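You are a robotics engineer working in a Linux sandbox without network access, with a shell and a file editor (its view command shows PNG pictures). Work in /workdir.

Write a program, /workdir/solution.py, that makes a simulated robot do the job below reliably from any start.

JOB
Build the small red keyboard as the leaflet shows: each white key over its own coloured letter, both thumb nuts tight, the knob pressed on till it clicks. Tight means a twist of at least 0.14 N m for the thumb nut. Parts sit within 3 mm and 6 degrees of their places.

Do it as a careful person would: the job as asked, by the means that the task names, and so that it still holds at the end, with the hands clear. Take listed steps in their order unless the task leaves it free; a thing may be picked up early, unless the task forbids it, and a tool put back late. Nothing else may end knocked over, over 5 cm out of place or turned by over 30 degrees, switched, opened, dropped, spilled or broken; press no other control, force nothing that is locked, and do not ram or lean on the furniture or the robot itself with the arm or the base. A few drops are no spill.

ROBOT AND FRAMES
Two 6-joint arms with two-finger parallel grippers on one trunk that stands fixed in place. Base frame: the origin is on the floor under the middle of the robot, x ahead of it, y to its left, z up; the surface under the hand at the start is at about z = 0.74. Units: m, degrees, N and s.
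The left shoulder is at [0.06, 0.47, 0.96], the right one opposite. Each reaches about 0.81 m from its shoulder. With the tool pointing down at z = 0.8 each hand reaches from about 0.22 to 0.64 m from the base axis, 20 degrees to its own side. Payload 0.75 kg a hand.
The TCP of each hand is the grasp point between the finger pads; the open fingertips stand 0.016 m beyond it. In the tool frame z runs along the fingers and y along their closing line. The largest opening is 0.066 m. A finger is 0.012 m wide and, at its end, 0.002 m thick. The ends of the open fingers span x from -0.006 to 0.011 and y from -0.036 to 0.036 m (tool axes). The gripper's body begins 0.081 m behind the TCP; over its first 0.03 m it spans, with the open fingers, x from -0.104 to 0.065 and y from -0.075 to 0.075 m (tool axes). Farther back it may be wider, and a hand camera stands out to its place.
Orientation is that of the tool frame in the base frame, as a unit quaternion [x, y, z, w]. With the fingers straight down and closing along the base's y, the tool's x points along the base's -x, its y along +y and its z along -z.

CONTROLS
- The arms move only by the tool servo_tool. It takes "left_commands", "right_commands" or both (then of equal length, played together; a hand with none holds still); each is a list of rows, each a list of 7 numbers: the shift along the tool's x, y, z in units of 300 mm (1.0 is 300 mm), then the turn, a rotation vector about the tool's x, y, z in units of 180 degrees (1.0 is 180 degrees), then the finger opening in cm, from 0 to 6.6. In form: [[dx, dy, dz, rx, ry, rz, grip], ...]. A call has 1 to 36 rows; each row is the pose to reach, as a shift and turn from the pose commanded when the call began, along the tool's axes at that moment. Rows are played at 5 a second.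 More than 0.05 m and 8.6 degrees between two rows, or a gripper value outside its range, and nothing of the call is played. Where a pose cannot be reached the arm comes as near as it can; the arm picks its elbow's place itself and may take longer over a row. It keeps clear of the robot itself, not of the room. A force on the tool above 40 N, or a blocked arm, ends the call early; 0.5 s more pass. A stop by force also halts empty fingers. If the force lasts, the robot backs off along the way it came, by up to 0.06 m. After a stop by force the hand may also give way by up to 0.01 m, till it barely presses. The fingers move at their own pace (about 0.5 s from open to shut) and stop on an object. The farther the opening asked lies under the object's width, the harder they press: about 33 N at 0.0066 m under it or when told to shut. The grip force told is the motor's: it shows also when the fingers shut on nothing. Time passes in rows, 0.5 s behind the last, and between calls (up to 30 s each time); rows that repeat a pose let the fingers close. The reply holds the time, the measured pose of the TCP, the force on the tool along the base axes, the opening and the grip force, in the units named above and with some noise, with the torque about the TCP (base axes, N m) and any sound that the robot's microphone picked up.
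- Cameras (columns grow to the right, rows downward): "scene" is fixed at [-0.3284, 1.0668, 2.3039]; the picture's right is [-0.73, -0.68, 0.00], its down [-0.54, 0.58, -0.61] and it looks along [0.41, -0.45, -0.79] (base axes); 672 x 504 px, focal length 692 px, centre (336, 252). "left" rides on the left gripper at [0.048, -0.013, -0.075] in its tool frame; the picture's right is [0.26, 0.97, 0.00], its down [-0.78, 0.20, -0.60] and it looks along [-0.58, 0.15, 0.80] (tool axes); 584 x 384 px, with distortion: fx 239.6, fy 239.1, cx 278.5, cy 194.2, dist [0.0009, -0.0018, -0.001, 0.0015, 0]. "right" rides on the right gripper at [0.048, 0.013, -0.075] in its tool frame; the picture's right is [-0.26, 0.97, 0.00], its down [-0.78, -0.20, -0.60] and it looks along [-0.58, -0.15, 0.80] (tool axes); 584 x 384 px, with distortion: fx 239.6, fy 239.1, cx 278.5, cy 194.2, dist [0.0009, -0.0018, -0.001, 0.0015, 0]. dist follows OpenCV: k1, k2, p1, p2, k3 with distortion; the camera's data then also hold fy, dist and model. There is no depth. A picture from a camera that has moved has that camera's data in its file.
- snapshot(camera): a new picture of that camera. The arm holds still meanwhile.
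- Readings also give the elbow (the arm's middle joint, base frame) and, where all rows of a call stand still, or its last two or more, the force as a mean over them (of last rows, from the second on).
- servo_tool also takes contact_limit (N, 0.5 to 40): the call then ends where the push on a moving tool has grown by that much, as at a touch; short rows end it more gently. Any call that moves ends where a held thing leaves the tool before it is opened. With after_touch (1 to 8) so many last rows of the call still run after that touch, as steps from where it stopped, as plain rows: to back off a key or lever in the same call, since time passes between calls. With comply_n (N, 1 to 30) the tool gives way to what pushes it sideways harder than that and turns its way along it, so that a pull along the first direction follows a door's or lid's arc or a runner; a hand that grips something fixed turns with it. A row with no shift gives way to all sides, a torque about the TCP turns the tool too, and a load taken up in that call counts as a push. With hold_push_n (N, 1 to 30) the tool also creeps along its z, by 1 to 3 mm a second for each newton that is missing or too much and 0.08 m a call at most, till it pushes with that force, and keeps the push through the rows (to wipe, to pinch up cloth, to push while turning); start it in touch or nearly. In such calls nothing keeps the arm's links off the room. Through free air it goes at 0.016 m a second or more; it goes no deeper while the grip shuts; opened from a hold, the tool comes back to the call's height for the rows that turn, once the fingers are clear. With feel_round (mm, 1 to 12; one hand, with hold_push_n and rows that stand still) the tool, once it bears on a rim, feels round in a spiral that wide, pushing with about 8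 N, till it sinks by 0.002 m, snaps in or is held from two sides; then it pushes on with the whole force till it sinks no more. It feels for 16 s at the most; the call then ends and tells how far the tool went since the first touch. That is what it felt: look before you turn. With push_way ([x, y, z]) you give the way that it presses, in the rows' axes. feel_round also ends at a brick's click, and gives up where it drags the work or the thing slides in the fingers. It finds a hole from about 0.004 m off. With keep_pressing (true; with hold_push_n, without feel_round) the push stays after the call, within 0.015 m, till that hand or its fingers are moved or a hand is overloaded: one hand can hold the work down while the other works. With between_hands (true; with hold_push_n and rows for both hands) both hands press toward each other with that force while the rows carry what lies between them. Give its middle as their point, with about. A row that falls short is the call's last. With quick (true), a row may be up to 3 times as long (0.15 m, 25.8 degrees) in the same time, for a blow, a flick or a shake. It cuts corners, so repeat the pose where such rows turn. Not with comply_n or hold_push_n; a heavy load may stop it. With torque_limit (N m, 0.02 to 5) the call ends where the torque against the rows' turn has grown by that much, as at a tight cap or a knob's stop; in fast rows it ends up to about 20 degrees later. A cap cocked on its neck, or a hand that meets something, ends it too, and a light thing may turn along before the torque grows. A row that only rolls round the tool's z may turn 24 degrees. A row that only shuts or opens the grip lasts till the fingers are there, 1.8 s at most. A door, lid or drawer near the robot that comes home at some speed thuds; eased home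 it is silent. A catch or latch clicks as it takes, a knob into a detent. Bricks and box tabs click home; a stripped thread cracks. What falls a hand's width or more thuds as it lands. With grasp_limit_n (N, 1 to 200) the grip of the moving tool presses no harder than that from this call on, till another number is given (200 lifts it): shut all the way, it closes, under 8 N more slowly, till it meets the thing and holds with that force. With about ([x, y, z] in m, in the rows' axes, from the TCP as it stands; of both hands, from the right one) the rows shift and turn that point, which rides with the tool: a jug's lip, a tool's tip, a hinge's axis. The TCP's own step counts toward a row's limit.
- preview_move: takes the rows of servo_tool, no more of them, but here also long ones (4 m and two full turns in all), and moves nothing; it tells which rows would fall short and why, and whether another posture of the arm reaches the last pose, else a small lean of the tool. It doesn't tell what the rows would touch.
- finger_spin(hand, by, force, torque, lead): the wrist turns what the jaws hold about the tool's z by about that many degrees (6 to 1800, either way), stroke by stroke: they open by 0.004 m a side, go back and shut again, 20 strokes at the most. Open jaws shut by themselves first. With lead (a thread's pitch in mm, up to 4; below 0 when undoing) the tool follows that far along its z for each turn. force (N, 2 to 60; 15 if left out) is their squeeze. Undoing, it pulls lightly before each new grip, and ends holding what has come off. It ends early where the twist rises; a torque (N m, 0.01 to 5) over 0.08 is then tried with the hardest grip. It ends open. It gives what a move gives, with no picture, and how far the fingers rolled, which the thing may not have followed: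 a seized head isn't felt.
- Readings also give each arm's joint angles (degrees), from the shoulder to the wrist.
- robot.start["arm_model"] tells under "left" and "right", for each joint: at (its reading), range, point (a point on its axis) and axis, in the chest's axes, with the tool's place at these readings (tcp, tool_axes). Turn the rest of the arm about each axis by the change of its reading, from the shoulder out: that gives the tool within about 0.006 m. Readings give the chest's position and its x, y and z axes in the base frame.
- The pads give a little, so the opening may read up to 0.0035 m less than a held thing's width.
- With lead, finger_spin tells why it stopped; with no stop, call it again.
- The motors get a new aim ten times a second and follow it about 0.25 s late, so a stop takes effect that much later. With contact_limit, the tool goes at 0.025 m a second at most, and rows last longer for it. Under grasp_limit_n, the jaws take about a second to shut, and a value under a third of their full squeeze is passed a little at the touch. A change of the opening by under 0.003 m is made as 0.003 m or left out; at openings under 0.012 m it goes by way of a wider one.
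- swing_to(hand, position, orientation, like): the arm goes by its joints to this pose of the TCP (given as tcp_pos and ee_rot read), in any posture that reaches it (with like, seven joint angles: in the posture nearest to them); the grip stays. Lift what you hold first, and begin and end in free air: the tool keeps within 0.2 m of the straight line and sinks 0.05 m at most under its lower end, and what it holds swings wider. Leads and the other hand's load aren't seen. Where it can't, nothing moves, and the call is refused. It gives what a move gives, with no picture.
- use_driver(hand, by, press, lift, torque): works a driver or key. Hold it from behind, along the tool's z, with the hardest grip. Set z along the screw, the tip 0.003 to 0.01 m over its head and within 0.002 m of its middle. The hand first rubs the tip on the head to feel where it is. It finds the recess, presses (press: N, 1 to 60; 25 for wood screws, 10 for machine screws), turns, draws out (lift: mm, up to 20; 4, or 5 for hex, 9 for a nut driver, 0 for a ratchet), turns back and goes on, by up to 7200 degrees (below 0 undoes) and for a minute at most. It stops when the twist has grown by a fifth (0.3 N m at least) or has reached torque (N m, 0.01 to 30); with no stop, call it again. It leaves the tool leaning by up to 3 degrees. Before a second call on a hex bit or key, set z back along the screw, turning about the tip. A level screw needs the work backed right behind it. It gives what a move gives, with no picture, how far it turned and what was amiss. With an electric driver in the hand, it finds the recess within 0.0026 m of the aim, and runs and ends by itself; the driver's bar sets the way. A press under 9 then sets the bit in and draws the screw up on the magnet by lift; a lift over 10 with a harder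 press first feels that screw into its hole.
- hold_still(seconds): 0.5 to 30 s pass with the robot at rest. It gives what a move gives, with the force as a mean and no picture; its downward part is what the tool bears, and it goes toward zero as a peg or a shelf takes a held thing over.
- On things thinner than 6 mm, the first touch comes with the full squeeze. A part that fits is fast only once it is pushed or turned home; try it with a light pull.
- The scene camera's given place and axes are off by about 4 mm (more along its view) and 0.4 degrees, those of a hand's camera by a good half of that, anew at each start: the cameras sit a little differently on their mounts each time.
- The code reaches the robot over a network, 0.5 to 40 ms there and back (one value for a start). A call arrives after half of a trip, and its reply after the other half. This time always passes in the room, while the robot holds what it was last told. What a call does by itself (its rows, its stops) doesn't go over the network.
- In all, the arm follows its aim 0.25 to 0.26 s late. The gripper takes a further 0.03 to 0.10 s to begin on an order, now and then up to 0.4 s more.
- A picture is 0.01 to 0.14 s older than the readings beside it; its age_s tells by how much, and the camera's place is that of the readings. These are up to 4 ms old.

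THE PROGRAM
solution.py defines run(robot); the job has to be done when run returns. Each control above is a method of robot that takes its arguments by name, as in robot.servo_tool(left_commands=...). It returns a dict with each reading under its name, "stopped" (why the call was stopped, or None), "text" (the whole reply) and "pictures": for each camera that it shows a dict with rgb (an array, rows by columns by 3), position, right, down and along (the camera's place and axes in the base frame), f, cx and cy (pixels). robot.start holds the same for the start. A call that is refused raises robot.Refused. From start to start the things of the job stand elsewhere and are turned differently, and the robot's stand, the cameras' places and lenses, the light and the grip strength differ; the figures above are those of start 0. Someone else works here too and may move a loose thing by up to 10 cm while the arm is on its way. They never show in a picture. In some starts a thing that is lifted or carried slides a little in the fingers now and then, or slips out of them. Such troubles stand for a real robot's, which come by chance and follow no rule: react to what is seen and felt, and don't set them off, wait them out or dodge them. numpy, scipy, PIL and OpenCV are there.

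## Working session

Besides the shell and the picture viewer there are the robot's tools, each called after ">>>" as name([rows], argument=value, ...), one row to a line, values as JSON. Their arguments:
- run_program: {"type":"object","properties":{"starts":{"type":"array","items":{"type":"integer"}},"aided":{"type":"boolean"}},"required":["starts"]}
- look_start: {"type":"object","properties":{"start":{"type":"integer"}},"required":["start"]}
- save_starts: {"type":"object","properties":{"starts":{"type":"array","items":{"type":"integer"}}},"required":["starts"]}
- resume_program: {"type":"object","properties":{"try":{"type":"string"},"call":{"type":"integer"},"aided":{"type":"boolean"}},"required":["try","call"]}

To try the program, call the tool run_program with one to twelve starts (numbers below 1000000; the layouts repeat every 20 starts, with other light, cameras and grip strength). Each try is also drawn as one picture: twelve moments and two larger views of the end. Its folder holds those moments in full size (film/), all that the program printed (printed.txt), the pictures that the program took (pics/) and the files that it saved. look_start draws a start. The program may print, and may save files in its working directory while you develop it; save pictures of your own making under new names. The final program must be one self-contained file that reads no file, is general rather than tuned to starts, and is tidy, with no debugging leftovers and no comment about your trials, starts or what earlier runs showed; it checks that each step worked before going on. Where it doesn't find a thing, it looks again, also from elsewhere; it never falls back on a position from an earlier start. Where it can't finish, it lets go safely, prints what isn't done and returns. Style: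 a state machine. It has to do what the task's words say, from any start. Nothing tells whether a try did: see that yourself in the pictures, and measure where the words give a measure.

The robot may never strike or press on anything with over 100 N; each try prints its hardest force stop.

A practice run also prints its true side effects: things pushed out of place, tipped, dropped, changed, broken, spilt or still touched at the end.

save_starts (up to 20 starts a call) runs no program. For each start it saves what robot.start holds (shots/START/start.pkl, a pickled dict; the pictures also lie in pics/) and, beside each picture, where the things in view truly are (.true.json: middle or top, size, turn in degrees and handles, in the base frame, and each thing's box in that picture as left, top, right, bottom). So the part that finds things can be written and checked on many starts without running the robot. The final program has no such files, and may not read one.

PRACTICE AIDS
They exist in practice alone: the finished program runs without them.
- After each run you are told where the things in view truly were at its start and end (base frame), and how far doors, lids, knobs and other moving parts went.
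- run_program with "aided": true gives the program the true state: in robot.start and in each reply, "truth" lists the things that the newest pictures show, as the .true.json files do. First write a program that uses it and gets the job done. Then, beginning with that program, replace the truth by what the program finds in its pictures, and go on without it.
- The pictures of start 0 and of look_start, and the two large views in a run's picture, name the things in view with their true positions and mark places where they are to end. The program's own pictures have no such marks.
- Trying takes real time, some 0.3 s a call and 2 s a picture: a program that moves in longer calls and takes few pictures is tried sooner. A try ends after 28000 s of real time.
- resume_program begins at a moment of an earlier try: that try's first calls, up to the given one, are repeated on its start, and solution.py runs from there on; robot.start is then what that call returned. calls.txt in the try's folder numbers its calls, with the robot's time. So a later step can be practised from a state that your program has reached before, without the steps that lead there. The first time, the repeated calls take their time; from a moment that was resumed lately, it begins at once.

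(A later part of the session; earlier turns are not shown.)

```bash
cd /workdir && cat src/10_geometry.py src/20_shapes.py src/25_parts.py
```

```text
from collections import Counter
from contextlib import suppress
from functools import cached_property
from itertools import product

import cv2
import numpy as np
from scipy import ndimage
from scipy.optimize import least_squares
from scipy.spatial import ConvexHull
from scipy.spatial.distance import cdist
from scipy.spatial.transform import Rotation

# ---------------------------------------------------------------------------
# Geometry. Lengths are in mm; a pose is a 4 x 4 matrix.
# ---------------------------------------------------------------------------

X, Y, Z = np.eye(3)


def unit(v):
    return v / np.maximum(np.linalg.norm(v, axis=-1, keepdims=True), 1e-12)


def rotation(vector):
    return cv2.Rodrigues(np.asarray(vector, float))[0]


def rotation_vector(matrix):
    return Rotation.from_matrix(matrix[:3, :3]).as_rotvec()


def pose(turned=np.eye(3), at=(0, 0, 0)):
    result = np.eye(4)
    result[:3, :3], result[:3, 3] = turned[:3, :3], at
    return result


def shift(x=0.0, y=0.0, z=0.0):
    return pose(at=(x, y, z))


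def turn(axis, degrees):
    return pose(rotation(np.asarray(axis) * np.radians(degrees)))


def turned_onto(a, b):
    """The shortest turn that brings one direction onto another."""
    return turn(unit(np.cross(a + 1e-6 * np.array([1, 2, 3]), b)), degrees_between(a, b))


def turned_about(point, T):
    return shift(*point) @ T @ shift(*-point)


def inverse(T):
    return pose(T[:3, :3].T, -T[:3, :3].T @ T[:3, 3])


def apply(T, points):
    return np.asarray(points, float) @ T[:3, :3].T + T[:3, 3]


def apply_each(poses, points):
    return np.asarray(points, float) @ poses[:, :3, :3].swapaxes(1, 2) + poses[:, None, :3, 3]


def from_twist(twist):
    return pose(rotation(twist[3:]), twist[:3])


def to_twist(T):
    return np.r_[T[:3, 3], rotation_vector(T)]


def degrees_between(a, b):
    return np.degrees(np.arccos(np.clip(unit(a) @ unit(b), -1, 1)))


def heading(v):
    return np.degrees(np.arctan2(v[1], v[0]))


def wrapped(degrees):
    return (degrees + 180) % 360 - 180


def apart(A, B):
    """Distance and angle between two poses."""
    twist = to_twist(inverse(A) @ B)
    return np.linalg.norm(twist[:3]), np.degrees(np.linalg.norm(twist[3:]))


def between(A, B, share):
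    return A @ from_twist(share * to_twist(inverse(A) @ B))


def carried(information, T):
    """Information on a pose, as it bears on a frame that rides with it at T."""
    R = T[:3, :3]
    adjoint = np.block([[R, np.cross(T[:3, 3], R.T).T], [np.zeros((3, 3)), R]])
    return adjoint.T @ information @ adjoint


def stiffness(mm, degrees):
    """Information matrix of a pose known to within these deviations along and about its axes."""
    return np.diag(1 / np.r_[np.broadcast_to(mm, 3), np.radians(np.broadcast_to(degrees, 3))] ** 2)


# ---------------------------------------------------------------------------
# Shapes: bodies made of convex pieces, with points along their edges.
# ---------------------------------------------------------------------------

PAINTS = {
    'table': (85, 85, 68), 'board': (150, 110, 65), 'finger': (45, 42, 40), 'hole': (20, 16, 12), 'ivory': (205, 190, 165),
    'ebony': (38, 33, 29), 'sheen': (110, 82, 55), 'walnut': (105, 66, 42), 'lacquer': (135, 40, 30), 'felt': (42, 62, 42),
    'brass': (135, 90, 18), 'steel': (110, 95, 80),
    'C': (170, 40, 36), 'D': (205, 100, 36), 'E': (220, 170, 45), 'F': (75, 140, 55),
    'G': (45, 140, 125), 'A': (55, 85, 150), 'B': (125, 65, 135), "C'": (205, 115, 125),
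}
PAINT_INDEX = {name: i for i, name in enumerate(PAINTS)}
PAINT_COLOURS = np.array(list(PAINTS.values()), float)
GLOSS = np.array([80.0 * (name in ('ebony', 'brass')) for name in PAINTS])
EDGE_SPACING = 2.5


class Piece:
    """A convex solid between two rings of corners, both counter-clockwise seen from the upper one."""

    def __init__(self, lower, upper, paint, round_=False, edges='all'):
        self.lower, self.upper = np.asarray(lower, float), np.asarray(upper, float)
        self.paint, self.round, self.edges = paint, round_, edges
        self.corners = np.vstack([self.lower, self.upper])
        planes = ConvexHull(self.corners).equations
        self.planes = planes[np.unique(planes.round(4) + 0.0, axis=0, return_index=True)[1]]
        self.middle = self.corners.mean(0)
        self.radius = np.linalg.norm(self.corners - self.middle, axis=1).max()

    def moved(self, T):
        return Piece(apply(T, self.lower), apply(T, self.upper), self.paint, self.round, self.edges)

    def edge_points(self):
        """Rows of point, direction, the normals of both faces, whether it shows only as outline, length, size."""
        if self.edges is None:
            return []
        low, up = self.lower, self.upper
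        next_low, next_up = np.roll(low, -1, 0), np.roll(up, -1, 0)
        sides = unit(np.cross(next_up - low, up - next_low))
        top, bottom = unit(np.cross(up, next_up).sum(0)), -unit(np.cross(low, next_low).sum(0))
        lines = []
        for i, side in enumerate(sides):
            lines.append((up[i], next_up[i], top, side if self.edges == 'all' else top, False))
            if self.edges == 'all':
                lines += [(low[i], next_low[i], bottom, side, False), (low[i], up[i], sides[i - 1], side, self.round)]
        rows = []
        for a, b, one, other, outline in lines:
            length = np.linalg.norm(b - a)
            count = int(length / EDGE_SPACING + 0.73) or 1
            rows += [np.r_[a + (b - a) * (k + 0.5) / count, (b - a) / length, one, other, outline, length / count,
                           self.radius] for k in range(count)]
        return rows


def rectangle(x0, x1, y0, y1, z):
    return [(x0, y0, z), (x1, y0, z), (x1, y1, z), (x0, y1, z)]


def circle(x, y, z, radius, sides):
    angles = np.arange(sides) * 2 * np.pi / sides
    radius = radius / np.cos(np.pi / sides)
    return np.c_[x + radius * np.cos(angles), y + radius * np.sin(angles), np.full(sides, z)]


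def box(x0, x1, y0, y1, z0, z1, paint, edges='all'):
    return Piece(rectangle(x0, x1, y0, y1, z0), rectangle(x0, x1, y0, y1, z1), paint, edges=edges)


def cone(x, y, z0, z1, r0, r1, paint, sides=24):
    return Piece(circle(x, y, z0, r0, sides), circle(x, y, z1, r1, sides), paint, round_=True)


def spot(x, y, z, radius, paint, sides=20):
    """A flat round mark on a level face."""
    return Piece(circle(x, y, z - 0.1, radius, sides), circle(x, y, z + 0.03, radius, sides), paint, edges='top')


def square_spot(x, y, z, half, paint):
    return box(x - half, x + half, y - half, y + half, z - 0.1, z + 0.03, paint, edges='top')


class Body:
    """Pieces that make one thing; relief is how far below its top its outline is best looked for."""

    def __init__(self, pieces, relief=2.0):
        self.pieces, self.relief, self.paint = pieces, relief, pieces[0].paint
        rows = np.array([row for piece in self.pieces for row in piece.edge_points()]).reshape(-1, 15)
        self.points, self.directions = rows[:, 0:3], rows[:, 3:6]
        self.normals = rows[:, 6:12].reshape(-1, 2, 3)
        self.outline, self.lengths, self.tiny = rows[:, 12] > 0, rows[:, 13], rows[:, 14] < 2
        self.corners = np.vstack([piece.corners for piece in self.pieces])
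        self.low, self.high = self.corners.min(0), self.corners.max(0)
        self.centre = (self.low + self.high) / 2
        self.core = self.points - 3.5 * unit(self.normals.sum(1))
        self.middles = np.array([piece.middle for piece in self.pieces])
        self.radii = np.array([piece.radius for piece in self.pieces])

    def depth_inside(self, points):
        """How deep points (in the body's frame) lie in it; negative outside."""
        return np.max([-(points @ p.planes[:, :3].T + p.planes[:, 3]).max(1) for p in self.pieces], axis=0)


def cast(origin, rays, scene):
    """Follow unit rays into a list of (body, pose). Gives distance, paint, normal and the body's index."""
    distance, paint = np.full(len(rays), np.inf), np.zeros(len(rays), int)
    normal, owner = np.zeros((len(rays), 3)), np.full(len(rays), -1)
    for index, (body, T) in enumerate(scene):
        start, ways = apply(inverse(T), origin), rays @ T[:3, :3]
        offsets = body.middles - start
        near = (offsets ** 2).sum(1)[:, None] - (offsets @ ways.T) ** 2 < body.radii[:, None] ** 2
        for piece, chosen in zip(body.pieces, near):
            chosen = np.flatnonzero(chosen)
            if not len(chosen):
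                continue
            slope = ways[chosen] @ piece.planes[:, :3].T + 1e-12
            reach = -(piece.planes[:, :3] @ start + piece.planes[:, 3]) / slope
            entering = np.where(slope < 0, reach, -np.inf)
            face, entry = entering.argmax(1), entering.max(1)
            hit = (entry > 0) & (entry < np.where(slope > 0, reach, np.inf).min(1)) & (entry < distance[chosen])
            chosen = chosen[hit]
            distance[chosen], paint[chosen], owner[chosen] = entry[hit], PAINT_INDEX[piece.paint], index
            normal[chosen] = piece.planes[face[hit], :3] @ T[:3, :3].T
    return distance, paint, normal, owner


# ---------------------------------------------------------------------------
# The kit. In the case's frame x runs along the key row, y to the rear and z up
# from the table. A part's frame has the same axes when the part is in place.
# ---------------------------------------------------------------------------

TABLE, BOARD = 740.0, 6.0
BED, DECK = 15.5, 35.7
PIN_ROW, STUD_SPAN, SHAFT = 36.5, 108.0, (50.0, 75.5)
NOTES = ('C', 'D', 'E', 'F', 'G', 'A', 'B', "C'")
WHITE_PLACES = dict(zip(NOTES, (np.arange(8) - 3.5) * 23.5))
BLACK_PLACES = (-73.1, -44.4, -2.6, 23.5, 49.6)
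HEAD = 11.1
TAILS = {'C': (-HEAD, 1.8), 'D': (-7.1, 7.1), 'E': (-1.8, HEAD), 'F': (-HEAD, 1.8),
         'G': (-7.1, 4.45), 'A': (-4.45, 7.1), 'B': (-1.8, HEAD), "C'": (-HEAD, HEAD)}


def case_body():
    pieces = [box(-119.5, 119.5, -97.2, 97.2, 0, 15.1, 'lacquer', edges=None),
              box(-95.2, 95.2, -89.5, 49.5, 14, BED, 'felt', edges=None),
              box(-95.25, 95.25, -97.2, -89.5, 14, 21, 'lacquer'),
              box(-95.25, 95.25, 49.5, 97.1, 14, DECK, 'lacquer'),
              box(-119.15, -95.25, -97.2, 96.3, 15.1, DECK, 'walnut'),
              box(95.25, 119.15, -97.2, 96.3, 15.1, DECK, 'walnut'),
              cone(*SHAFT, 39, 48.2, 2.9, 2.9, 'steel', 12),
              Piece(circle(0, 0, DECK, 5.45, 6), circle(0, 0, 39, 5.45, 6), 'steel').moved(shift(*SHAFT) @ turn(Z, 30))]
    pieces += [cone(x, PIN_ROW, DECK, 57.5, 2.4, 2.4, 'steel', 12) for x in (-STUD_SPAN, STUD_SPAN)]
    pieces += [spot(x, -73.6, BED, 8.6, note) for note, x in WHITE_PLACES.items()]
    pieces += [spot(-84.1 + 5.02 * i, 61.35 + 5.02 * j, 35.9, 1.2, 'hole', 6) for i in range(10) for j in range(6)]
    return Body(pieces, relief=28)


def white_key_body(note):
    left, right = TAILS[note]
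    return Body([box(-HEAD, HEAD, -67.5, -19.5, 0, 20, 'ivory'), box(left, right, -19.5, 67.5, 0, 20, 'ivory'),
                 spot(0, -53.5, 20, 8.5, note), square_spot((left + right) / 2, 56.5, 20, 1.9, 'hole')])


def black_key_body():
    return Body([box(-5.7, 5.7, -42.6, 42.2, 0, 20, 'ebony'), square_spot(0, 31.5, 20, 1.9, 'hole'),
                 Piece(rectangle(-5.7, 5.7, -42.6, 18.6, 20), rectangle(-5.15, 5.15, -37, 18.6, 31.1), 'ebony')], relief=3)


def rail_body():
    return Body([box(-10.8, 10.8, -118.9, 118.9, 0, 14, 'walnut')]
                + [spot(0, y, 14, 2.95, 'hole', 12) for y in (-STUD_SPAN, STUD_SPAN)])


def nut_body():
    return Body([cone(0, 0, 3.1, 13, 11.4, 11.4, 'brass'), cone(0, 0, 0, 3.1, 4.7, 4.7, 'brass', 12),
                 spot(0, 0, 13, 2.45, 'hole', 12)], relief=4)


def knob_body():
    return Body([cone(0, 0, 2.6, 19.8, 10.2, 9.3, 'ivory'), cone(0, 0, 0, 1.6, 12, 13, 'ivory')], relief=7)


BODIES = {'case': case_body(), 'board': Body([box(-145, 145, -102.2, 102.2, 1, BOARD, 'board')], relief=0),
          'black': black_key_body(), 'rail': rail_body(), 'nut': nut_body(), 'knob': knob_body(),
          **{note: white_key_body(note) for note in NOTES}}

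ROUND = ('nut', 'knob')


class Thing:
    """Something on the table, and where it is believed to be; a built-in part has a seat in the case."""

    def __init__(self, kind, T):
        self.kind, self.pose, self.seat = kind, T, None

    @property
    def body(self):
        return BODIES[self.kind]

    @property
    def middle(self):
        return apply(self.pose, self.body.centre)

    @property
    def top(self):
        return apply(self.pose, self.body.corners)[:, 2].max()

    @property
    def bottom(self):
        return apply(self.pose, self.body.corners)[:, 2].min()

    def overlaps(self, other):
        return any(a.body.depth_inside(apply(inverse(a.pose) @ b.pose, b.body.core)).max() > 0
                   for a, b in ((self, other), (other, self)))


def scene_of(things):
    return [(thing.body, thing.pose) for thing in things]


def levelled(T):
    return shift(*T[:2, 3], TABLE) @ turn(Z, heading(T[:3, 0]))
```

```bash
cd /workdir && cat src/40_vision.py src/45_search.py
```

```text
# ---------------------------------------------------------------------------
# Vision: a body's pose is fitted to the edges that a picture shows.
# ---------------------------------------------------------------------------

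OPPONENT = np.array([[0.33, 0.33, 0.33], [0.7, -0.7, 0.0], [0.4, 0.4, -0.8]])
PROFILE_STEP = 0.5
SCATTER = np.vstack([np.zeros(6), np.random.default_rng(0).normal(size=(47, 6))])


def tone(rgb):
    """Log brightness, redness and yellowness; their differences depend little on light and colour cast."""
    return np.log(np.maximum(rgb, 0) + 12.0) @ OPPONENT.T


class Picture:
    """A picture with its camera's pose and the things that hide a part of it."""

    def __init__(self, data, camera, hidden=()):
        self.rgb = np.asarray(data['rgb'], np.float32)
        self.size = np.array(self.rgb.shape[1::-1])
        self.focal = np.array([data['f'], data.get('fy', data['f'])], float)
        self.centre = np.array([data['cx'], data['cy']], float)
        self.distortion = np.array(data.get('dist', np.zeros(5)), float)
        self.camera, self.hidden, self.mask = camera, list(hidden), None

    @property
    def eye(self):
        return self.camera[:3, 3]

    def bent(self, flat):
        k1, k2, p1, p2, k3 = self.distortion
        x, y = np.clip(flat[..., 0], -2, 2), np.clip(flat[..., 1], -2, 2)
        r2 = x * x + y * y
        radial = r2 * (k1 + r2 * (k2 + r2 * k3))
        return np.stack([x * radial + 2 * p1 * x * y + p2 * (r2 + 2 * x * x),
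                         y * radial + 2 * p2 * x * y + p1 * (r2 + 2 * y * y)], -1)

    def project(self, points):
        local = (points - self.eye) @ self.camera[:3, :3]
        flat = local[..., :2] / np.maximum(local[..., 2:], 1e-3)
        return (flat + self.bent(flat)) * self.focal + self.centre

    def rays(self, pixels):
        flat = (pixels - self.centre) / self.focal
        flat = flat - self.bent(flat)
        return unit(np.concatenate([flat, np.ones_like(flat[..., :1])], -1) @ self.camera[:3, :3].T)

    def inside(self, pixels, margin=3):
        return ((pixels > margin) & (pixels < self.size - 1 - margin)).all(-1)

    def drawn(self, pixels, scene):
        """What a two-dimensional array of pixels should show; glossy black mirrors the ground at a slant."""
        rays = self.rays(pixels).reshape(-1, 3)
        distance, paint, normal, owner = cast(self.eye, rays, list(scene) + self.hidden)
        slanting = (paint == PAINT_INDEX['ebony']) & (normal[:, 2] < 0.5) & ((normal * rays).sum(1) > -0.5)
        paint = np.where(slanting, PAINT_INDEX['sheen'], paint)
        return [a.reshape(pixels.shape[:2] + a.shape[1:]) for a in (distance, paint, normal, owner)]

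    def clear(self):
        """At a quarter of the size: 1 where the hand leaves the view free."""
        if self.mask is None:
            pixels = 4.0 * np.stack(np.meshgrid(*map(np.arange, self.size // 4)), -1)
            self.mask = np.float32(self.drawn(pixels, [])[3] < 0)
        return self.mask

    def colours(self, pixels, image=None):
        """Colours at a two-dimensional array of pixels."""
        return cv2.remap(self.rgb if image is None else image, pixels.astype(np.float32), None,
                         cv2.INTER_CUBIC, borderMode=cv2.BORDER_REPLICATE)


class Edges:
    """The points on a body's edges that should show in a picture, and the edges seen near each of them."""

    def __init__(self, picture, body, T, others, reach):
        self.picture = picture
        self.choose(body, T, others, reach)
        if len(self.points):
            self.search(reach)

    def choose(self, body, T, others, reach):
        picture = self.picture
        points = apply(T, body.points)
        sight = points - picture.eye
        facing = np.einsum('nkj,nj->nk', body.normals @ T[:3, :3].T, sight) < 0
        pixels = picture.project(points)
        along = (picture.project(points + 0.1 * body.directions @ T[:3, :3].T) - pixels) / 0.1
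        distinct = ~body.tiny | (reach <= np.maximum(3, 3 * picture.focal[0] / np.linalg.norm(sight, axis=1)))
        showing = np.where(body.outline, facing.sum(1) == 1, facing.any(1)) & distinct
        index = np.flatnonzero(showing & picture.inside(pixels))
        across = unit(along[index])[:, ::-1] * (1, -1)
        probes = pixels[index, None] + np.array([0, -1.3, 1.3, -4, 4])[:, None] * across[:, None]
        distance, paint, normal, owner = picture.drawn(probes, [(body, T)] + list(others))
        own_distance = np.linalg.norm(sight[index], axis=1)
        covered = (owner > 0) & (distance < own_distance[:, None] - 3)
        same_paint = paint[:, 1] == paint[:, 2]
        folded = (normal[:, 1] * normal[:, 2]).sum(1) < 0.9
        keep = ((distance[:, 0] > own_distance - 1) & ~covered.any(1) & (~same_paint | folded)
                & (owner[:, 1:3] == 0).any(1))
        self.index = index[keep]
        self.points, self.pixels, self.across = body.points[self.index], pixels[self.index], across[keep]
        self.paints, self.rising = paint[keep, 1:3], normal[keep, 1:3, 2:].clip(0)
        spacing = np.linalg.norm(along[self.index], axis=1) * body.lengths[self.index]
        mirrored = (self.paints == PAINT_INDEX['sheen']).any(1) & (self.paints != PAINT_INDEX['ebony']).all(1)
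        self.weight = np.minimum(1, spacing / 4) * np.where(same_paint[keep] | mirrored, 0.25, 1.0)

    def search(self, reach):
        steps = np.arange(-reach - 4, reach + 4.1, PROFILE_STEP)
        line = self.pixels[:, None] + steps[:, None] * self.across[:, None]
        beside = self.across[:, None, ::-1] * (1, -1)
        profile = np.mean([self.picture.colours(line + k * beside) for k in (-1, 0, 1)], axis=0)
        slope = ndimage.gaussian_filter1d(profile, 1.4, axis=1, order=1, mode='nearest') / PROFILE_STEP
        size = np.linalg.norm(slope, axis=2)
        sharp = slope - 0.8 * ndimage.gaussian_filter1d(profile, 5, axis=1, order=1, mode='nearest') / PROFILE_STEP
        change = (sharp / (ndimage.gaussian_filter1d(profile, 3, axis=1) + 20)) @ OPPONENT.T
        likeness = 0
        bare = self.paints[..., None] == 0
        for ground, glare in product(('table', 'board'), (0, 1)):
            colours = PAINT_COLOURS[self.paints] * (0.6 + 0.4 * self.rising) + glare * GLOSS[self.paints, None] * self.rising
            contrast = np.diff(tone(np.where(bare, 0.85 * np.array(PAINTS[ground]), colours)), axis=1)
            agreement = np.clip(0.4 + (unit(change) * unit(contrast)).sum(2), 0.05, 1)
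            agreement = np.where(np.linalg.norm(contrast, axis=2) > 0.3, agreement, 0.7)
            likeness = np.maximum(likeness, agreement * (1 - 0.4 * glare))
        strength = (change ** 2).sum(2)
        strength = likeness * strength / (strength + 0.035 ** 2)
        before, here, after = size[:, :-2], size[:, 1:-1], size[:, 2:]
        peak = (here > before) & (here >= after) & (np.abs(steps[1:-1]) <= reach)
        peak &= here > 0.4 * ndimage.maximum_filter1d(size, 11, axis=1)[:, 1:-1]
        strength = np.where(peak & self.picture.inside(line[:, 1:-1], 1), strength[:, 1:-1], 0)
        place = steps[1:-1] + PROFILE_STEP * np.clip(0.5 * (before - after) / (before + after - 2 * here - 1e-9), -1, 1)
        best = np.argsort(-strength, axis=1)[:, :4]
        self.places, self.strengths = np.take_along_axis(place, best, 1), np.take_along_axis(strength, best, 1)

    def jacobian(self, T):
        """Pixels across each edge for a twist of the body in its own frame."""
        to_camera = inverse(self.picture.camera) @ T
        local = apply(to_camera, self.points)
        scaled = self.across * self.picture.focal / local[:, 2:]
        gradient = np.c_[scaled, -(scaled * local[:, :2]).sum(1) / local[:, 2]] @ to_camera[:3, :3]
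        return np.c_[gradient, np.cross(self.points, gradient)]


class Fit:
    """A fitted pose; score is the share of the expected edges that were found, extent their amount."""

    def __init__(self, T, information=np.zeros((6, 6)), score=0.0, extent=0.0):
        self.pose, self.information, self.score, self.extent = T, information, score, extent


def attraction(off, strengths, spread):
    """For each point: how far off its likely edge lies (pixels), and how sure that edge is."""
    chance = strengths * np.exp(-0.5 * (off / spread) ** 2)
    total = chance.sum(-1)
    return (chance * off).sum(-1) / (total + 1e-12), total / (total + 0.15)


def fit(pictures, body, guess, prior, others=(), reach=10):
    """Fit a body's pose within reach pixels of a guess; prior is the information on its lying there."""
    T = guess
    for reach, draws in ((reach, SCATTER), (5, SCATTER[:16]), (3, SCATTER[:1])):
        views = [view for view in (Edges(picture, body, T, others, reach) for picture in pictures) if len(view.points)]
        if not views:
            return Fit(guess)
        J, weight, places, strengths = map(np.concatenate, zip(*(
            (view.jacobian(T), view.weight, view.places, view.strengths) for view in views)))
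        squares, strayed = (J[:, :, None] * J[:, None]).reshape(-1, 36), to_twist(inverse(guess) @ T)
        leeway = prior + (weight @ squares).reshape(6, 6) / weight.sum() / (reach / 3) ** 2
        twists = draws @ np.linalg.inv(np.linalg.cholesky(leeway))
        for spread in np.geomspace(max(reach / 4, 1), 0.8, 9):
            miss, sure = attraction(places - (twists @ J.T)[..., None], strengths, spread)
            trust = weight * sure / (0.5 + 0.5 * spread) ** 2
            information = (trust @ squares).reshape(-1, 6, 6)
            pull = (trust * miss) @ J - (twists + strayed) @ prior
            twists = twists + np.linalg.solve(information + prior, pull[..., None])[..., 0]
        best = np.argmax(sure @ weight - 0.5 * ((twists + strayed) @ prior * (twists + strayed)).sum(1))
        T = T @ from_twist(twists[best])
    return Fit(T, information[best], sure[best] @ weight / weight.sum(), weight.sum())


# ---------------------------------------------------------------------------
# Searching: pictures are laid flat and compared with drawings of a body.
# ---------------------------------------------------------------------------

def tone_cue(*weights):
    return lambda rgb: tone(rgb) @ weights


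# For each paint: the number that sets it off from what lies round it, and by how much at the least.
CUES = {'ivory': (tone_cue(1, 0, -0.8), 0.3), 'ebony': (tone_cue(-1, -1, -0.8), 0.4), 'brass': (tone_cue(0, -1, 1), 0.3),
        'walnut': (tone_cue(0, 1, -0.45), 0.045), 'lacquer': (tone_cue(0, 1, 0), 0.2), 'board': (tone_cue(0, 1, 1), 0.2)}


def level_grid(centre, half, pitch):
    """Points on a level square round centre; rows follow x and columns y."""
    steps = np.arange(-int(half / pitch), int(half / pitch) + 1) * pitch
    return centre + np.stack(np.meshgrid(steps, steps, 0.0, indexing='ij'), -1)[:, :, 0]


def flattened(pictures, grid):
    """The colours that pictures show on a grid of points, steep and near views first, and where any shows."""
    colours, total = np.zeros(grid.shape, np.float32), np.zeros(grid.shape[:2], np.float32)
    for picture in pictures:
        pixels, sight = picture.project(grid), grid - picture.eye
        distance = np.linalg.norm(sight, axis=-1)
        clear = picture.colours(pixels / 4, picture.clear()) > 0.9
        weight = (clear & picture.inside(pixels, 1) & (sight[..., 2] < -0.5 * distance)) * (200 / distance) ** 4
        colours += weight[..., None] * picture.colours(pixels)
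        total += weight
    return colours / (total[..., None] + 1e-9), total > 0


def likeness_map(view, seen, drawing, weight):
    """For each shift of a drawing over a view: how well the two agree, from 0 to 1."""
    def slide(image, kernel):
        return cv2.matchTemplate(np.float32(image), np.float32(kernel), cv2.TM_CCORR)

    weight, view = weight / weight.sum(), view * seen
    drawing = drawing - (weight * drawing).sum()
    share = np.maximum(slide(seen, weight), 1e-3)
    view_mean, drawing_mean = slide(view, weight) / share, slide(seen, weight * drawing) / share
    joint = slide(view, weight * drawing) - share * view_mean * drawing_mean
    view_spread = slide(view * view, weight) - share * view_mean ** 2
    drawing_spread = (weight * drawing ** 2).sum()
    return joint / np.sqrt((np.maximum(view_spread, 0) + 0.1 * drawing_spread) * drawing_spread + 1e-9)


def grown(mask, steps):
    return cv2.dilate(np.uint8(mask), cv2.getStructuringElement(cv2.MORPH_ELLIPSE, (2 * round(steps) + 1,) * 2)) > 0


def plan_view(grid, scene):
    """The paints and heights of a scene, seen from far above a grid; the paint is 0 where there is nothing."""
    eye = grid.mean((0, 1)) + 1e5 * Z
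    rays = unit(grid - eye).reshape(-1, 3)
    distance, paint = cast(eye, rays, scene)[:2]
    return paint.reshape(grid.shape[:2]), (eye[2] + distance * rays[:, 2]).reshape(grid.shape[:2])


def matches(pictures, body, poses, span, pitch, known=()):
    """Slide a body, in each of some poses with a common middle, up to span mm over the level.

    Known things that are in its way or have its paint are ignored. Gives (likeness, pose) for each local best, the best first.
    """
    corners, middle, cue = apply(poses[0], body.corners), apply(poses[0], body.centre), CUES[body.paint][0]
    centre = np.r_[middle[:2], corners[:, 2].max() - body.relief]
    half = pitch * np.ceil((np.linalg.norm(corners - middle, axis=1).max() + 8) / pitch)
    grid = level_grid(centre, half + span, pitch)
    colours, seen = flattened(pictures, grid)
    paint, height = plan_view(grid, known)
    ignored = (height > corners[:, 2].min() + 5) | (paint == PAINT_INDEX[body.paint])
    view, seen = cue(colours), seen & ~grown(ignored, 3 / pitch)
    shades = cue(PAINT_COLOURS)
    shades[0] = shades[0] if body.paint == 'board' else shades[:2].mean()
    maps = []
    for T in poses:
        paint = plan_view(level_grid(centre, half, pitch), [(body, T)])[0]
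        maps.append(likeness_map(view, seen, shades[paint], grown(paint > 0, 7 / pitch)))
    best, which = np.max(maps, axis=0), np.argmax(maps, axis=0)
    peaks = np.argwhere((best == ndimage.maximum_filter(best, 2 * int(10 / pitch) + 1)) & (best > 0.2))
    found = [(best[i, j], shift(*pitch * ((i, j) - np.array(best.shape) // 2)) @ poses[which[i, j]]) for i, j in peaks]
    return sorted(found, key=lambda match: -match[0])


def turned_about_middle(body, T, angles):
    return [turned_about(apply(T, body.centre), turn(Z, angle)) @ T for angle in angles]


def level_guesses(pictures, thing, span, angle):
    """Where the case or a board seems to be, up to span mm and some degrees from its pose."""
    poses = turned_about_middle(thing.body, thing.pose, np.arange(-angle, angle + 1, 4))
    return [thing.pose] + [T for _, T in matches(pictures, thing.body, poses, span, 4)[:2]]


def aim_guesses(picture, T):
    """Where a pose would seem to be if the camera were aimed somewhat otherwise than it reads."""
    return [picture.camera @ turn(X, up) @ turn(Y, across) @ inverse(picture.camera) @ T
            for up, across in product(np.arange(-7.5, 8, 2.5), repeat=2)]


def find_case(picture, guesses, scene=()):
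    """The case's fit from the best of some guesses, or None."""
    fits = [fit([picture], BODIES['case'], T, stiffness(15, 3), scene, reach=12) for T in guesses]
    best = max(fits, key=lambda found: found.score * min(found.extent, 100))
    best = fit([picture], BODIES['case'], best.pose, stiffness(8, 2), scene)
    return best if best.score > 0.62 and best.extent > 60 else None
```

```bash
cd /workdir && cat src/47_detect.py src/60_bench.py
```

```text
# ---------------------------------------------------------------------------
# Finding the loose parts.
# ---------------------------------------------------------------------------

ATTITUDES = [turn(Y, roll) for roll in (0, 90, -90, 180)]
LYING, LEANING, TUMBLED = stiffness([6, 6, 2], [0.7, 0.7, 5]), stiffness(6, 6), stiffness(5, 15)
FAINT, BELIEVABLE, PLAIN, CONVINCING, UNSEEN_MARK = 0.2, 0.4, 0.53, 0.72, 0.85


def best_views(pictures, body, T, count):
    """The pictures that show most of a body, and that from nearest."""
    def worth(picture):
        points = apply(T, body.points[::4])
        pixels = picture.project(points)
        showing = picture.inside(pixels) & (picture.colours(pixels[None] / 4, picture.clear())[0] > 0.5)
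        return (showing / np.linalg.norm(points - picture.eye, axis=1) ** 2).sum()

    return sorted(pictures, key=worth, reverse=True)[:count]


def standing_out(pictures, body, T, scene):
    """From 0 to 1: how cleanly a body's paint parts from the ground along its outline."""
    (cue, least), own = CUES[body.paint], PAINT_INDEX[body.paint]
    shares, counts = [0.0], [1.0]
    for picture in pictures:
        corners = picture.project(apply(T, body.corners))
        step = max(1.0, picture.focal[0] / np.linalg.norm(apply(T, body.centre) - picture.eye))
        low, high = (np.clip(end, 0, picture.size - 1) for end in (corners.min(0) - 6 * step, corners.max(0) + 6 * step))
        if (high - low).min() < 8 * step:
            continue
        pixels = np.stack(np.meshgrid(*(np.arange(a, b, step) for a, b in zip(low, high))), -1)
        _, paint, normal, owner = picture.drawn(pixels, [(body, T)] + list(scene))
        inside = ~grown((owner != 0) | (paint != own), 1) & ((normal[..., 2] > 0.5) | (body.paint != 'ivory'))
        rim = grown(owner == 0, 5) & ~grown((owner == 0) | (paint == own) | (paint == PAINT_INDEX['finger']), 1)
        if min(inside.sum(), rim.sum()) > 20:
            values = cue(picture.colours(pixels))
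            inner, outer = np.median(values[inside]), np.median(values[rim])
            level = inner - 0.5 * np.clip(inner - outer, least, 2 * least)
            shares.append(max(0.0, (values[inside] > level).mean() + (values[rim] < level).mean() - 1))
            counts.append(inside.sum())
    return np.average(shares, weights=counts * np.add(shares, 0.1))


def top_tones(pictures, kind, T, points, scene):
    """For each picture: the tones at rows of points on a part's top, and which of them are in view."""
    points = apply(T, points)
    for picture in pictures:
        pixels, sight = picture.project(points), points - picture.eye
        reach = cast(picture.eye, unit(sight).reshape(-1, 3), [(BODIES[kind], T), *scene, *picture.hidden])[0]
        free = reach.reshape(pixels.shape[:2]) > np.linalg.norm(sight, axis=2) - 2
        yield tone(picture.colours(pixels)), free & picture.inside(pixels) & (unit(sight) @ T[:3, 2] < -0.25)


def hue_agreement(pictures, kind, T, scene):
    """From 0 to 1: how well a white key's disc has its note's hue."""
    rings = [circle(0, -53.5, 20.1, 6.2, 12), circle(0, -32, 20.1, 6.2, 12)]
    contrasts = [np.median(tones[0, free[0], 1:], axis=0) - np.median(tones[1, free[1], 1:], axis=0)
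                 for tones, free in top_tones(pictures, kind, T, rings, scene) if free.sum(1).min() > 4]
    if not contrasts:
        return UNSEEN_MARK
    seen, expected = np.mean(contrasts, axis=0), (tone(np.array(PAINTS[kind])) - tone(np.array(PAINTS['ivory'])))[1:]
    return np.exp(-(degrees_between(seen, expected) / 70) ** 2) * min(1, np.linalg.norm(seen) / 0.08)


def hole_agreement(pictures, kind, T, scene):
    """Up to 1: how plainly a black key shows the pin hole that tells its ends apart."""
    contrasts = []
    for tones, free in top_tones(pictures, kind, T, level_grid(np.array([0, 31.5, 20.1]), 7, 0.5), scene):
        if free[10:19, 10:19].all():
            patch = cv2.blur(tones, (4, 4))
            steps = [np.linalg.norm(patch - np.roll(patch, cells, axis), axis=2) for cells, axis in product((7, -7), (0, 1))]
            contrasts.append(np.min(steps, axis=0)[12:17, 9:20].max())
    return min(1, 0.55 + 1.8 * max(contrasts)) if contrasts else UNSEEN_MARK


def mark_agreement(pictures, kind, T, scene):
    test = hue_agreement if kind in NOTES else hole_agreement if kind == 'black' else None
    return test(pictures, kind, T, scene) if test else 1.0


def fit_part(pictures, kind, guess, scene, prior, reach=16):
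    """Fit a part in the best pictures; its score allows for its colours too."""
    body = BODIES[kind]
    pictures = best_views(pictures, body, guess, 3)
    found = fit(pictures, body, guess, prior, scene, reach)
    found.score *= (standing_out(pictures, body, found.pose, scene) * mark_agreement(pictures, kind, found.pose, scene)
                    * min(1, found.extent / 12))
    return found


def resting(kind, xy, height, turned):
    """The pose in which a part, so turned, has its middle over a point and its lowest corner at a height."""
    body = BODIES[kind]
    T = turned @ shift(*-body.centre)
    return shift(*xy, height - apply(T, body.corners)[:, 2].min()) @ T


def outlines(pictures, kind, attitude, centre, span, known, count):
    """The places on the level round a point that look most like a part, lying in some attitude, from above."""
    upright_round = kind in ROUND and abs(attitude[2, 2]) > 0.9
    angles = range(0, 360, 360 if upright_round else 20 if kind in ROUND else 5)
    poses = [resting(kind, centre[:2], centre[2], turn(Z, angle) @ attitude) for angle in angles]
    found = []
    for likeness, T in matches(pictures, BODIES[kind], poses, span, 2, scene_of(known)):
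        rough = Thing(kind, T)
        if len(found) < count and likeness > 0.3 and not any(map(rough.overlaps, found)):
            found.append(rough)
    return found


def upright(T):
    return T[2, 2] > 0.995


def lookalikes(thing, score):
    """Other poses that a part which fits so well may have: a black key's ends and a round part's sides are alike."""
    if thing.kind == 'black':
        return [(T, LYING) for T in turned_about_middle(thing.body, thing.pose, [180])]
    if thing.kind not in ROUND or (score > CONVINCING and upright(thing.pose)):
        return []
    tilts = [turn(Z, yaw) @ turn(Y, tilt) for tilt in (30, 60, 90, 120) for yaw in range(0, 360, 45)] + [turn(Y, 180)]
    return [(shift(*thing.middle) @ R @ shift(*-thing.body.centre), prior)
            for R, prior in [(np.eye(4), LYING)] + list(product(tilts, [TUMBLED]))]


def sunk(thing, ground):
    """How far a part seems to be under the table, or under the board that it lies flat on."""
    return (ground(thing.middle) if np.abs(thing.pose[2, :3]).max() > 0.993 else TABLE) - thing.bottom


def laid_flat(thing, ground):
    """A part's pose, turned flat onto a face if it is nearly so, and not under the ground."""
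    axes = np.vstack([thing.pose[:3, :3].T, -thing.pose[:3, :3].T])
    up = axes[axes[:, 2].argmax()]
    T = turned_about(thing.middle, turned_onto(up, Z)) @ thing.pose if up[2] > 0.98 else thing.pose
    return shift(z=max(0.0, sunk(Thing(thing.kind, T), ground) - 2)) @ T


def best_reading(pictures, thing, scene, ground, doubting):
    """A part's best fit near its pose; simpler readings are preferred."""
    def worth(found):
        return found.score + 0.08 * (thing.kind in ROUND and upright(found.pose))

    def fitted(T, prior):
        found = fit_part(pictures, thing.kind, T, scene, prior)
        found.score *= np.clip(1.5 - sunk(Thing(thing.kind, found.pose), ground) / 12, 0, 1)
        if prior is LYING and found.score > 0.2:
            leaning = fitted(found.pose, LEANING)
            return leaning if worth(leaning) > worth(found) + 0.04 else found
        return found

    best = fitted(laid_flat(thing, ground), LYING)
    return max([best] + [fitted(*other) for other in (lookalikes(thing, best.score) if doubting else [])], key=worth)


def wider_reading(pictures, thing, scene, ground):
    """A part's best fit up to a centimetre or two from its pose."""
    starts = [Thing(thing.kind, shift(x, y) @ thing.pose) for x, y in product((-10, 0, 10), repeat=2)]
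    return max((best_reading(pictures, start, scene, ground, thing.kind == 'black') for start in starts),
               key=lambda found: found.score)


def suspects(areas, kinds, known, ground, toppled):
    """Where in some areas (pictures, centre, span) parts of some kinds may lie beside the known things; each with its score."""
    scene, options = scene_of(known), []
    rear = next(thing for thing in known if thing.kind == 'case').middle[0] + 165
    for kind, (pictures, centre, span) in product(dict.fromkeys(kinds), areas):
        for attitude in ATTITUDES if toppled and kind not in ROUND else ATTITUDES[:1]:
            for rough in outlines(pictures, kind, attitude, centre, span, known, 6 + 2 * kinds.count(kind)):
                under = plan_view(apply(rough.pose, rough.body.core)[None], scene)[1]
                height = max(ground(rough.middle), np.sort(under[0])[int(0.7 * under.size)])
                rough.pose = resting(kind, rough.middle[:2], height, pose(rough.pose))
                if (abs(height - centre[2]) < 19 and rough.middle[0] < rear
                        and mark_agreement(pictures, kind, rough.pose, scene) > 0.4):
                    options.append((best_reading(pictures, rough, scene, ground, toppled or kind == 'black'), kind, pictures))
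    scored = []
    for rank, (found, kind, pictures) in enumerate(sorted(options, key=lambda option: -option[0].score)):
        if rank < len(kinds) + 6 and 0.1 < found.score < 0.55:
            found = max(found, wider_reading(pictures, Thing(kind, found.pose), scene, ground), key=lambda one: one.score)
        scored.append((found.score, Thing(kind, found.pose)))
    return sorted(scored, key=lambda option: -option[0])


def detect(areas, wanted, known, ground):
    """The parts, of some kinds, that plainly lie upright in some areas."""
    found = []
    for paint in ('ivory', 'walnut', 'brass', 'ebony'):
        kinds = [kind for kind in wanted if BODIES[kind].paint == paint]
        for score, thing in suspects(areas, kinds, known + found, ground, False):
            if score > PLAIN and thing.kind in kinds and not any(map(thing.overlaps, known + found)):
                kinds.remove(thing.kind)
                found.append(thing)
    return found


# ---------------------------------------------------------------------------
# The bench: what is known to lie where, and how the hands get about over it.
# ---------------------------------------------------------------------------

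TIP = np.array([0, 0, 16.0])
PALM = np.array([(x, y, z) for x in np.linspace(-104, 65, 8) for y in np.linspace(-75, 75, 7) for z in (-81,)]
                + rectangle(-104, 65, -75, 75, -110) + rectangle(-104, 65, -75, 75, -140) + rectangle(25, 65, -35, 35, -60))
KIT = Counter(NOTES + ('black',) * 5 + ('rail', 'nut', 'nut', 'knob'))

# Views: a point in the case's frame, the hand's yaw and tilt, and the camera's distance.
CASE_VIEWS = {
    'left': [((0, -20), 0, 5, 260), ((0, -20), 30, 15, 230), ((-20, 0), 65, 20, 200), ((0, -20), 0, 30, 190),
             ((0, -20), -20, -20, 190), ((20, 0), -80, -10, 200), ((0, 0), -60, 30, 190), ((-50, -40), 0, 0, 160),
             ((50, -40), 0, 0, 160)],
    'right': [((40, -20), 60, -20, 340), ((40, -20), 100, -20, 320), ((70, -30), 70, -40, 260), ((70, -30), 20, -10, 340)]}
SIDE_POINTS = np.array([(200, -70), (200, 60), (315, 70), (430, 60), (430, -70), (315, -70)])
ROLLED_VIEWS = [((300, 10), *wish) for wish in ((-60, 25, 200), (70, -20, 190), (150, 10, 200), (0, -20, 160))]


class Bench:
    def __init__(self, robot):
        self.left, self.right = self.arms = Arm(robot, 'left'), Arm(robot, 'right')
        self.case = Thing('case', shift(420, self.left.tool[1, 3], TABLE) @ turn(Z, -90))
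        self.things, self.boards, self.sightings, self.doubted = [], [], [], []

    @property
    def loose(self):
        return [thing for thing in self.things if thing.seat is None]

    def other(self, arm):
        return self.right if arm is self.left else self.left

    def scene(self, without=None):
        return scene_of(thing for thing in self.things + [self.case] if thing is not without)

    def place_case(self, T):
        self.case.pose = T
        for thing in self.things:
            thing.pose = thing.pose if thing.seat is None else T @ thing.seat

    def on_boards(self, points):
        inside = np.zeros(points.shape[:-1], bool)
        for board in self.boards:
            inside |= (np.abs(apply(inverse(board.pose), points)[..., :2]) < board.body.high[:2]).all(-1)
        return inside

    def on_case(self, thing):
        return (np.abs(apply(inverse(self.case.pose), thing.middle)[:2]) < self.case.body.high[:2]).all()

    def ground(self, point):
        return TABLE + BOARD * (self.on_boards(point) or not self.boards)

    # Getting about

    def overreach(self, poses):
        """How far the palm gets into the room behind the kit, where the leaflet leans."""
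        points = apply_each(poses.reshape(-1, 4, 4), PALM)
        return (points[..., 0] - self.case.pose[0, 3] - 120 - 0.3 * (points[..., 2] - TABLE)).max(1).clip(0)

    def lacking_height(self, arm, T):
        """How far the hand at T, with its load, is under the height at which it clears everything."""
        points = np.vstack([PALM, TIP] + ([apply(arm.held, arm.load.body.corners)] if arm.load else []))
        highest = max(thing.top for thing in self.things + [self.case] if thing not in (self.left.load, self.right.load))
        return highest + 30 - apply(T, points)[:, 2].min()

    def raised(self, arm, T, height):
        """A pose so much higher, drawn in as far as the arm's reach asks."""
        T = shift(z=max(0.0, height)) @ T
        return shift(*unit(T[:3, 3] - arm.chain.shoulder) * min(0.0, 1.2 * (arm.chain.spare_reach(T) - 6))) @ T

    def rise(self, arm):
        if self.lacking_height(arm, arm.tool) > 10:
            arm.move(self.raised(arm, arm.tool, self.lacking_height(arm, arm.tool) + 3), pace=12)

    def get_clear(self, arm):
        """Go up from the table, or back from what the other hand holds."""
        if self.other(arm).load and apart(arm.tool, self.other(arm).tool)[0] < 130:
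            arm.move(arm.tool @ shift(z=-BACK_OFF), pace=6)
        self.rise(arm)

    def park(self, arm):
        side = np.sign(arm.chain.shoulder[1])
        if side * arm.tool[1, 3] < 380:
            self.cross(arm, shift(340, 430 * side, 950) @ DOWN)

    def cross(self, arm, T):
        """Go up, over everything, and down to a pose."""
        self.rise(arm)
        halfway = pose(between(arm.tool, T, 0.5), T[:3, 3]) if arm.tool[:3, 2] @ T[:3, 2] < 0.9 else T
        height = max(self.lacking_height(arm, T), self.lacking_height(arm, halfway))
        arm.move(self.raised(arm, T, height), pace=24 if arm.load else 32)
        if height > 2:
            arm.move(T, pace=12)

    def travel(self, arm, T):
        """Go to a pose, with the other arm out of the way."""
        if abs(T[1, 3] - self.other(arm).tool[1, 3]) < 450:
            self.park(self.other(arm))
        self.cross(arm, T)

    # Looking

    def view(self, arm, target, yaw=0.0, tilt=0.0, distance=180.0):
        """The viewpoint on a target that is nearest to the wished one and safe to reach; or None."""
        changes = product(range(-180, 180, 20), range(-50, 31, 10), (1, 1.25, 1.5))
        for more_yaw, more_tilt, farther in sorted(changes, key=lambda c: abs(c[0]) / 30 + abs(c[1]) / 10 + 6 * c[2]):
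            T = arm.viewpoint(target, yaw + more_yaw, tilt + more_tilt, distance * farther)
            if (-50 < tilt + more_tilt < 35 and arm.chain.spare_reach(T) > 7 and self.lacking_height(arm, T) < 10
                    and not self.overreach(T) and arm.posture(T) is not None):
                return T
        return None

    def look_at(self, arm, target, *wish):
        """A picture of a target; from where the hand is, if it can get to no better place."""
        T = self.view(arm, target, *wish)
        if T is not None:
            self.travel(arm, T)
        return arm.look()

    def tour(self, arm, views):
        for point, *wish in views:
            yield self.look_at(arm, apply(self.case.pose, (*point, 18)), *wish)

    def nearest_arm(self, point):
        return min(self.arms, key=lambda arm: np.linalg.norm(arm.chain.shoulder - point))

    def sight_case(self, picture):
        """Search a picture for the case, and let what is found improve the calibration."""
        first = not self.sightings
        found = None if first else find_case(picture, [self.case.pose])
        found = found or find_case(picture, level_guesses([picture], self.case, *((200, 32) if first else (60, 8))))
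        found = found or find_case(picture, aim_guesses(picture, self.case.pose))
        if found:
            self.case.pose = found.pose if first else self.case.pose
            self.sightings = calibrate(self.arms, self.sightings + [Sighting(picture, self.case, found)])

    def sight_keys(self, areas):
        """Let the white keys, which lie far from the case, improve the calibration."""
        pictures = [picture for area in areas for picture in area[0]]
        keys, sightings = detect(areas, NOTES, [self.case], self.ground), []
        for key in keys:
            others = scene_of(thing for thing in keys + [self.case] if thing is not key)
            for picture in best_views(pictures, key.body, key.pose, 7):
                found = fit([picture], key.body, key.pose, stiffness(6, 2), others, 14)
                sightings += [Sighting(picture, key, found)] * int(found.score > 0.7 and found.extent > 45)
        calibrate(self.arms, self.sightings + sightings)
        for picture in pictures:
            picture.arm.placed(picture)

    def side_areas(self, yaw):
        """Pictures of the table on both sides of the case."""
        areas = []
        for arm, side in zip(self.arms, (-1, 1)):
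            views = [(point, yaw, 10, 220) for point in SIDE_POINTS * (side, 1)] + ROLLED_VIEWS * (side > 0)
            areas.append((list(self.tour(arm, views)), apply(self.case.pose, (320 * side, 0, BOARD)), 220))
        return areas

    def area_round(self, point, yaw):
        """Pictures of the surroundings of a point."""
        arm, centre = self.nearest_arm(point), np.r_[point[:2], TABLE + BOARD]
        return [self.look_at(arm, centre + (x, y, 10), yaw + more, 10, 220)
                for x, y, more in ((-50, 0, 0), (40, 60, 30), (40, -60, -30))], centre, 150

    def find_boards(self, areas):
        boards = []
        for pictures, centre, _ in areas:
            board = Thing('board', levelled(pose(self.case.pose, centre)))
            fits = [fit(pictures, board.body, T, stiffness([10, 10, 1], [0.3, 0.3, 3]), self.scene(), 12)
                    for T in level_guesses(pictures, board, 100, 28)]
            best = max(fits, key=lambda found: found.score)
            boards += [Thing('board', levelled(best.pose))] * int(best.score > 0.4)
        self.boards = max(boards, self.boards, key=len)

    def missing(self):
        return list((KIT - Counter(thing.kind for thing in self.things)).elements())

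    def take_stock(self, areas):
        self.things += detect(areas, self.missing(), self.things + [self.case], self.ground)

    def examine(self, arm, part, distance):
        """Pictures of a part from near by, and what they make of it."""
        arm.opening, pictures = FULLY_OPEN, []
        for yaw, tilt in ((0, 5), (70, 15)):
            pictures.append(self.look_at(arm, part.middle, yaw, tilt, distance))
            found = best_reading(pictures, part, self.scene(part), self.ground, True)
            if found.score > (CONVINCING if part.kind in ROUND else 0.55) and upright(found.pose):
                break
        return pictures, found

    def look_closer(self, areas):
        """Examine what may be the missing parts, however they lie, and take the most convincing for each."""
        for kind in self.missing():
            known, examined = self.things + [self.case], []
            options = suspects(areas, [kind], known, self.ground, True)
            for score, suspect in sorted(options, key=lambda option: 0.1 * sum(map(option[1].overlaps, self.doubted)) - option[0]):
                if score < FAINT or any(map(suspect.overlaps, known + [thing for _, thing in examined])):
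                    continue
                found = self.examine(self.nearest_arm(suspect.middle), suspect, 200)[1]
                self.doubted += [suspect] * int(found.score < PLAIN)
                examined.append((found.score, Thing(kind, found.pose)))
                if found.score > PLAIN or len(examined) == 4:
                    break
            score, best = max(examined, key=lambda option: option[0], default=(0, None))
            self.things += [best] * int(score > BELIEVABLE)

    def revise(self, pictures, centre, span):
        """Refit the loose parts round a point, and forget those that are not where they were."""
        for thing in [thing for thing in self.loose if np.linalg.norm(thing.middle - centre) < span]:
            found = best_reading(pictures, thing, self.scene(thing), self.ground, False)
            if found.score > BELIEVABLE:
                thing.pose = found.pose
            elif found.extent > 12:
                self.things.remove(thing)

    def follow_case(self, picture):
        """Refit the case, with what is built into it, in a near picture; tells whether it is where it was."""
        built = [piece.moved(thing.seat) for thing in self.things if thing.seat is not None for piece in thing.body.pieces]
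        found = fit([picture], Body(self.case.body.pieces + built), levelled(self.case.pose),
                    stiffness([2, 2, 1], [0.05, 0.05, 0.7]), scene_of(self.loose), 8)
        if found.score > 0.55:
            self.place_case(found.pose)
        return found.score > 0.55

    def find_case_again(self):
        for view in CASE_VIEWS['left'][:3]:
            picture, = self.tour(self.left, [view])
            found = find_case(picture, level_guesses([picture], self.case, 120, 32), self.scene(self.case))
            if found:
                return self.place_case(levelled(found.pose))
        raise Trouble('the case is not to be seen')
```

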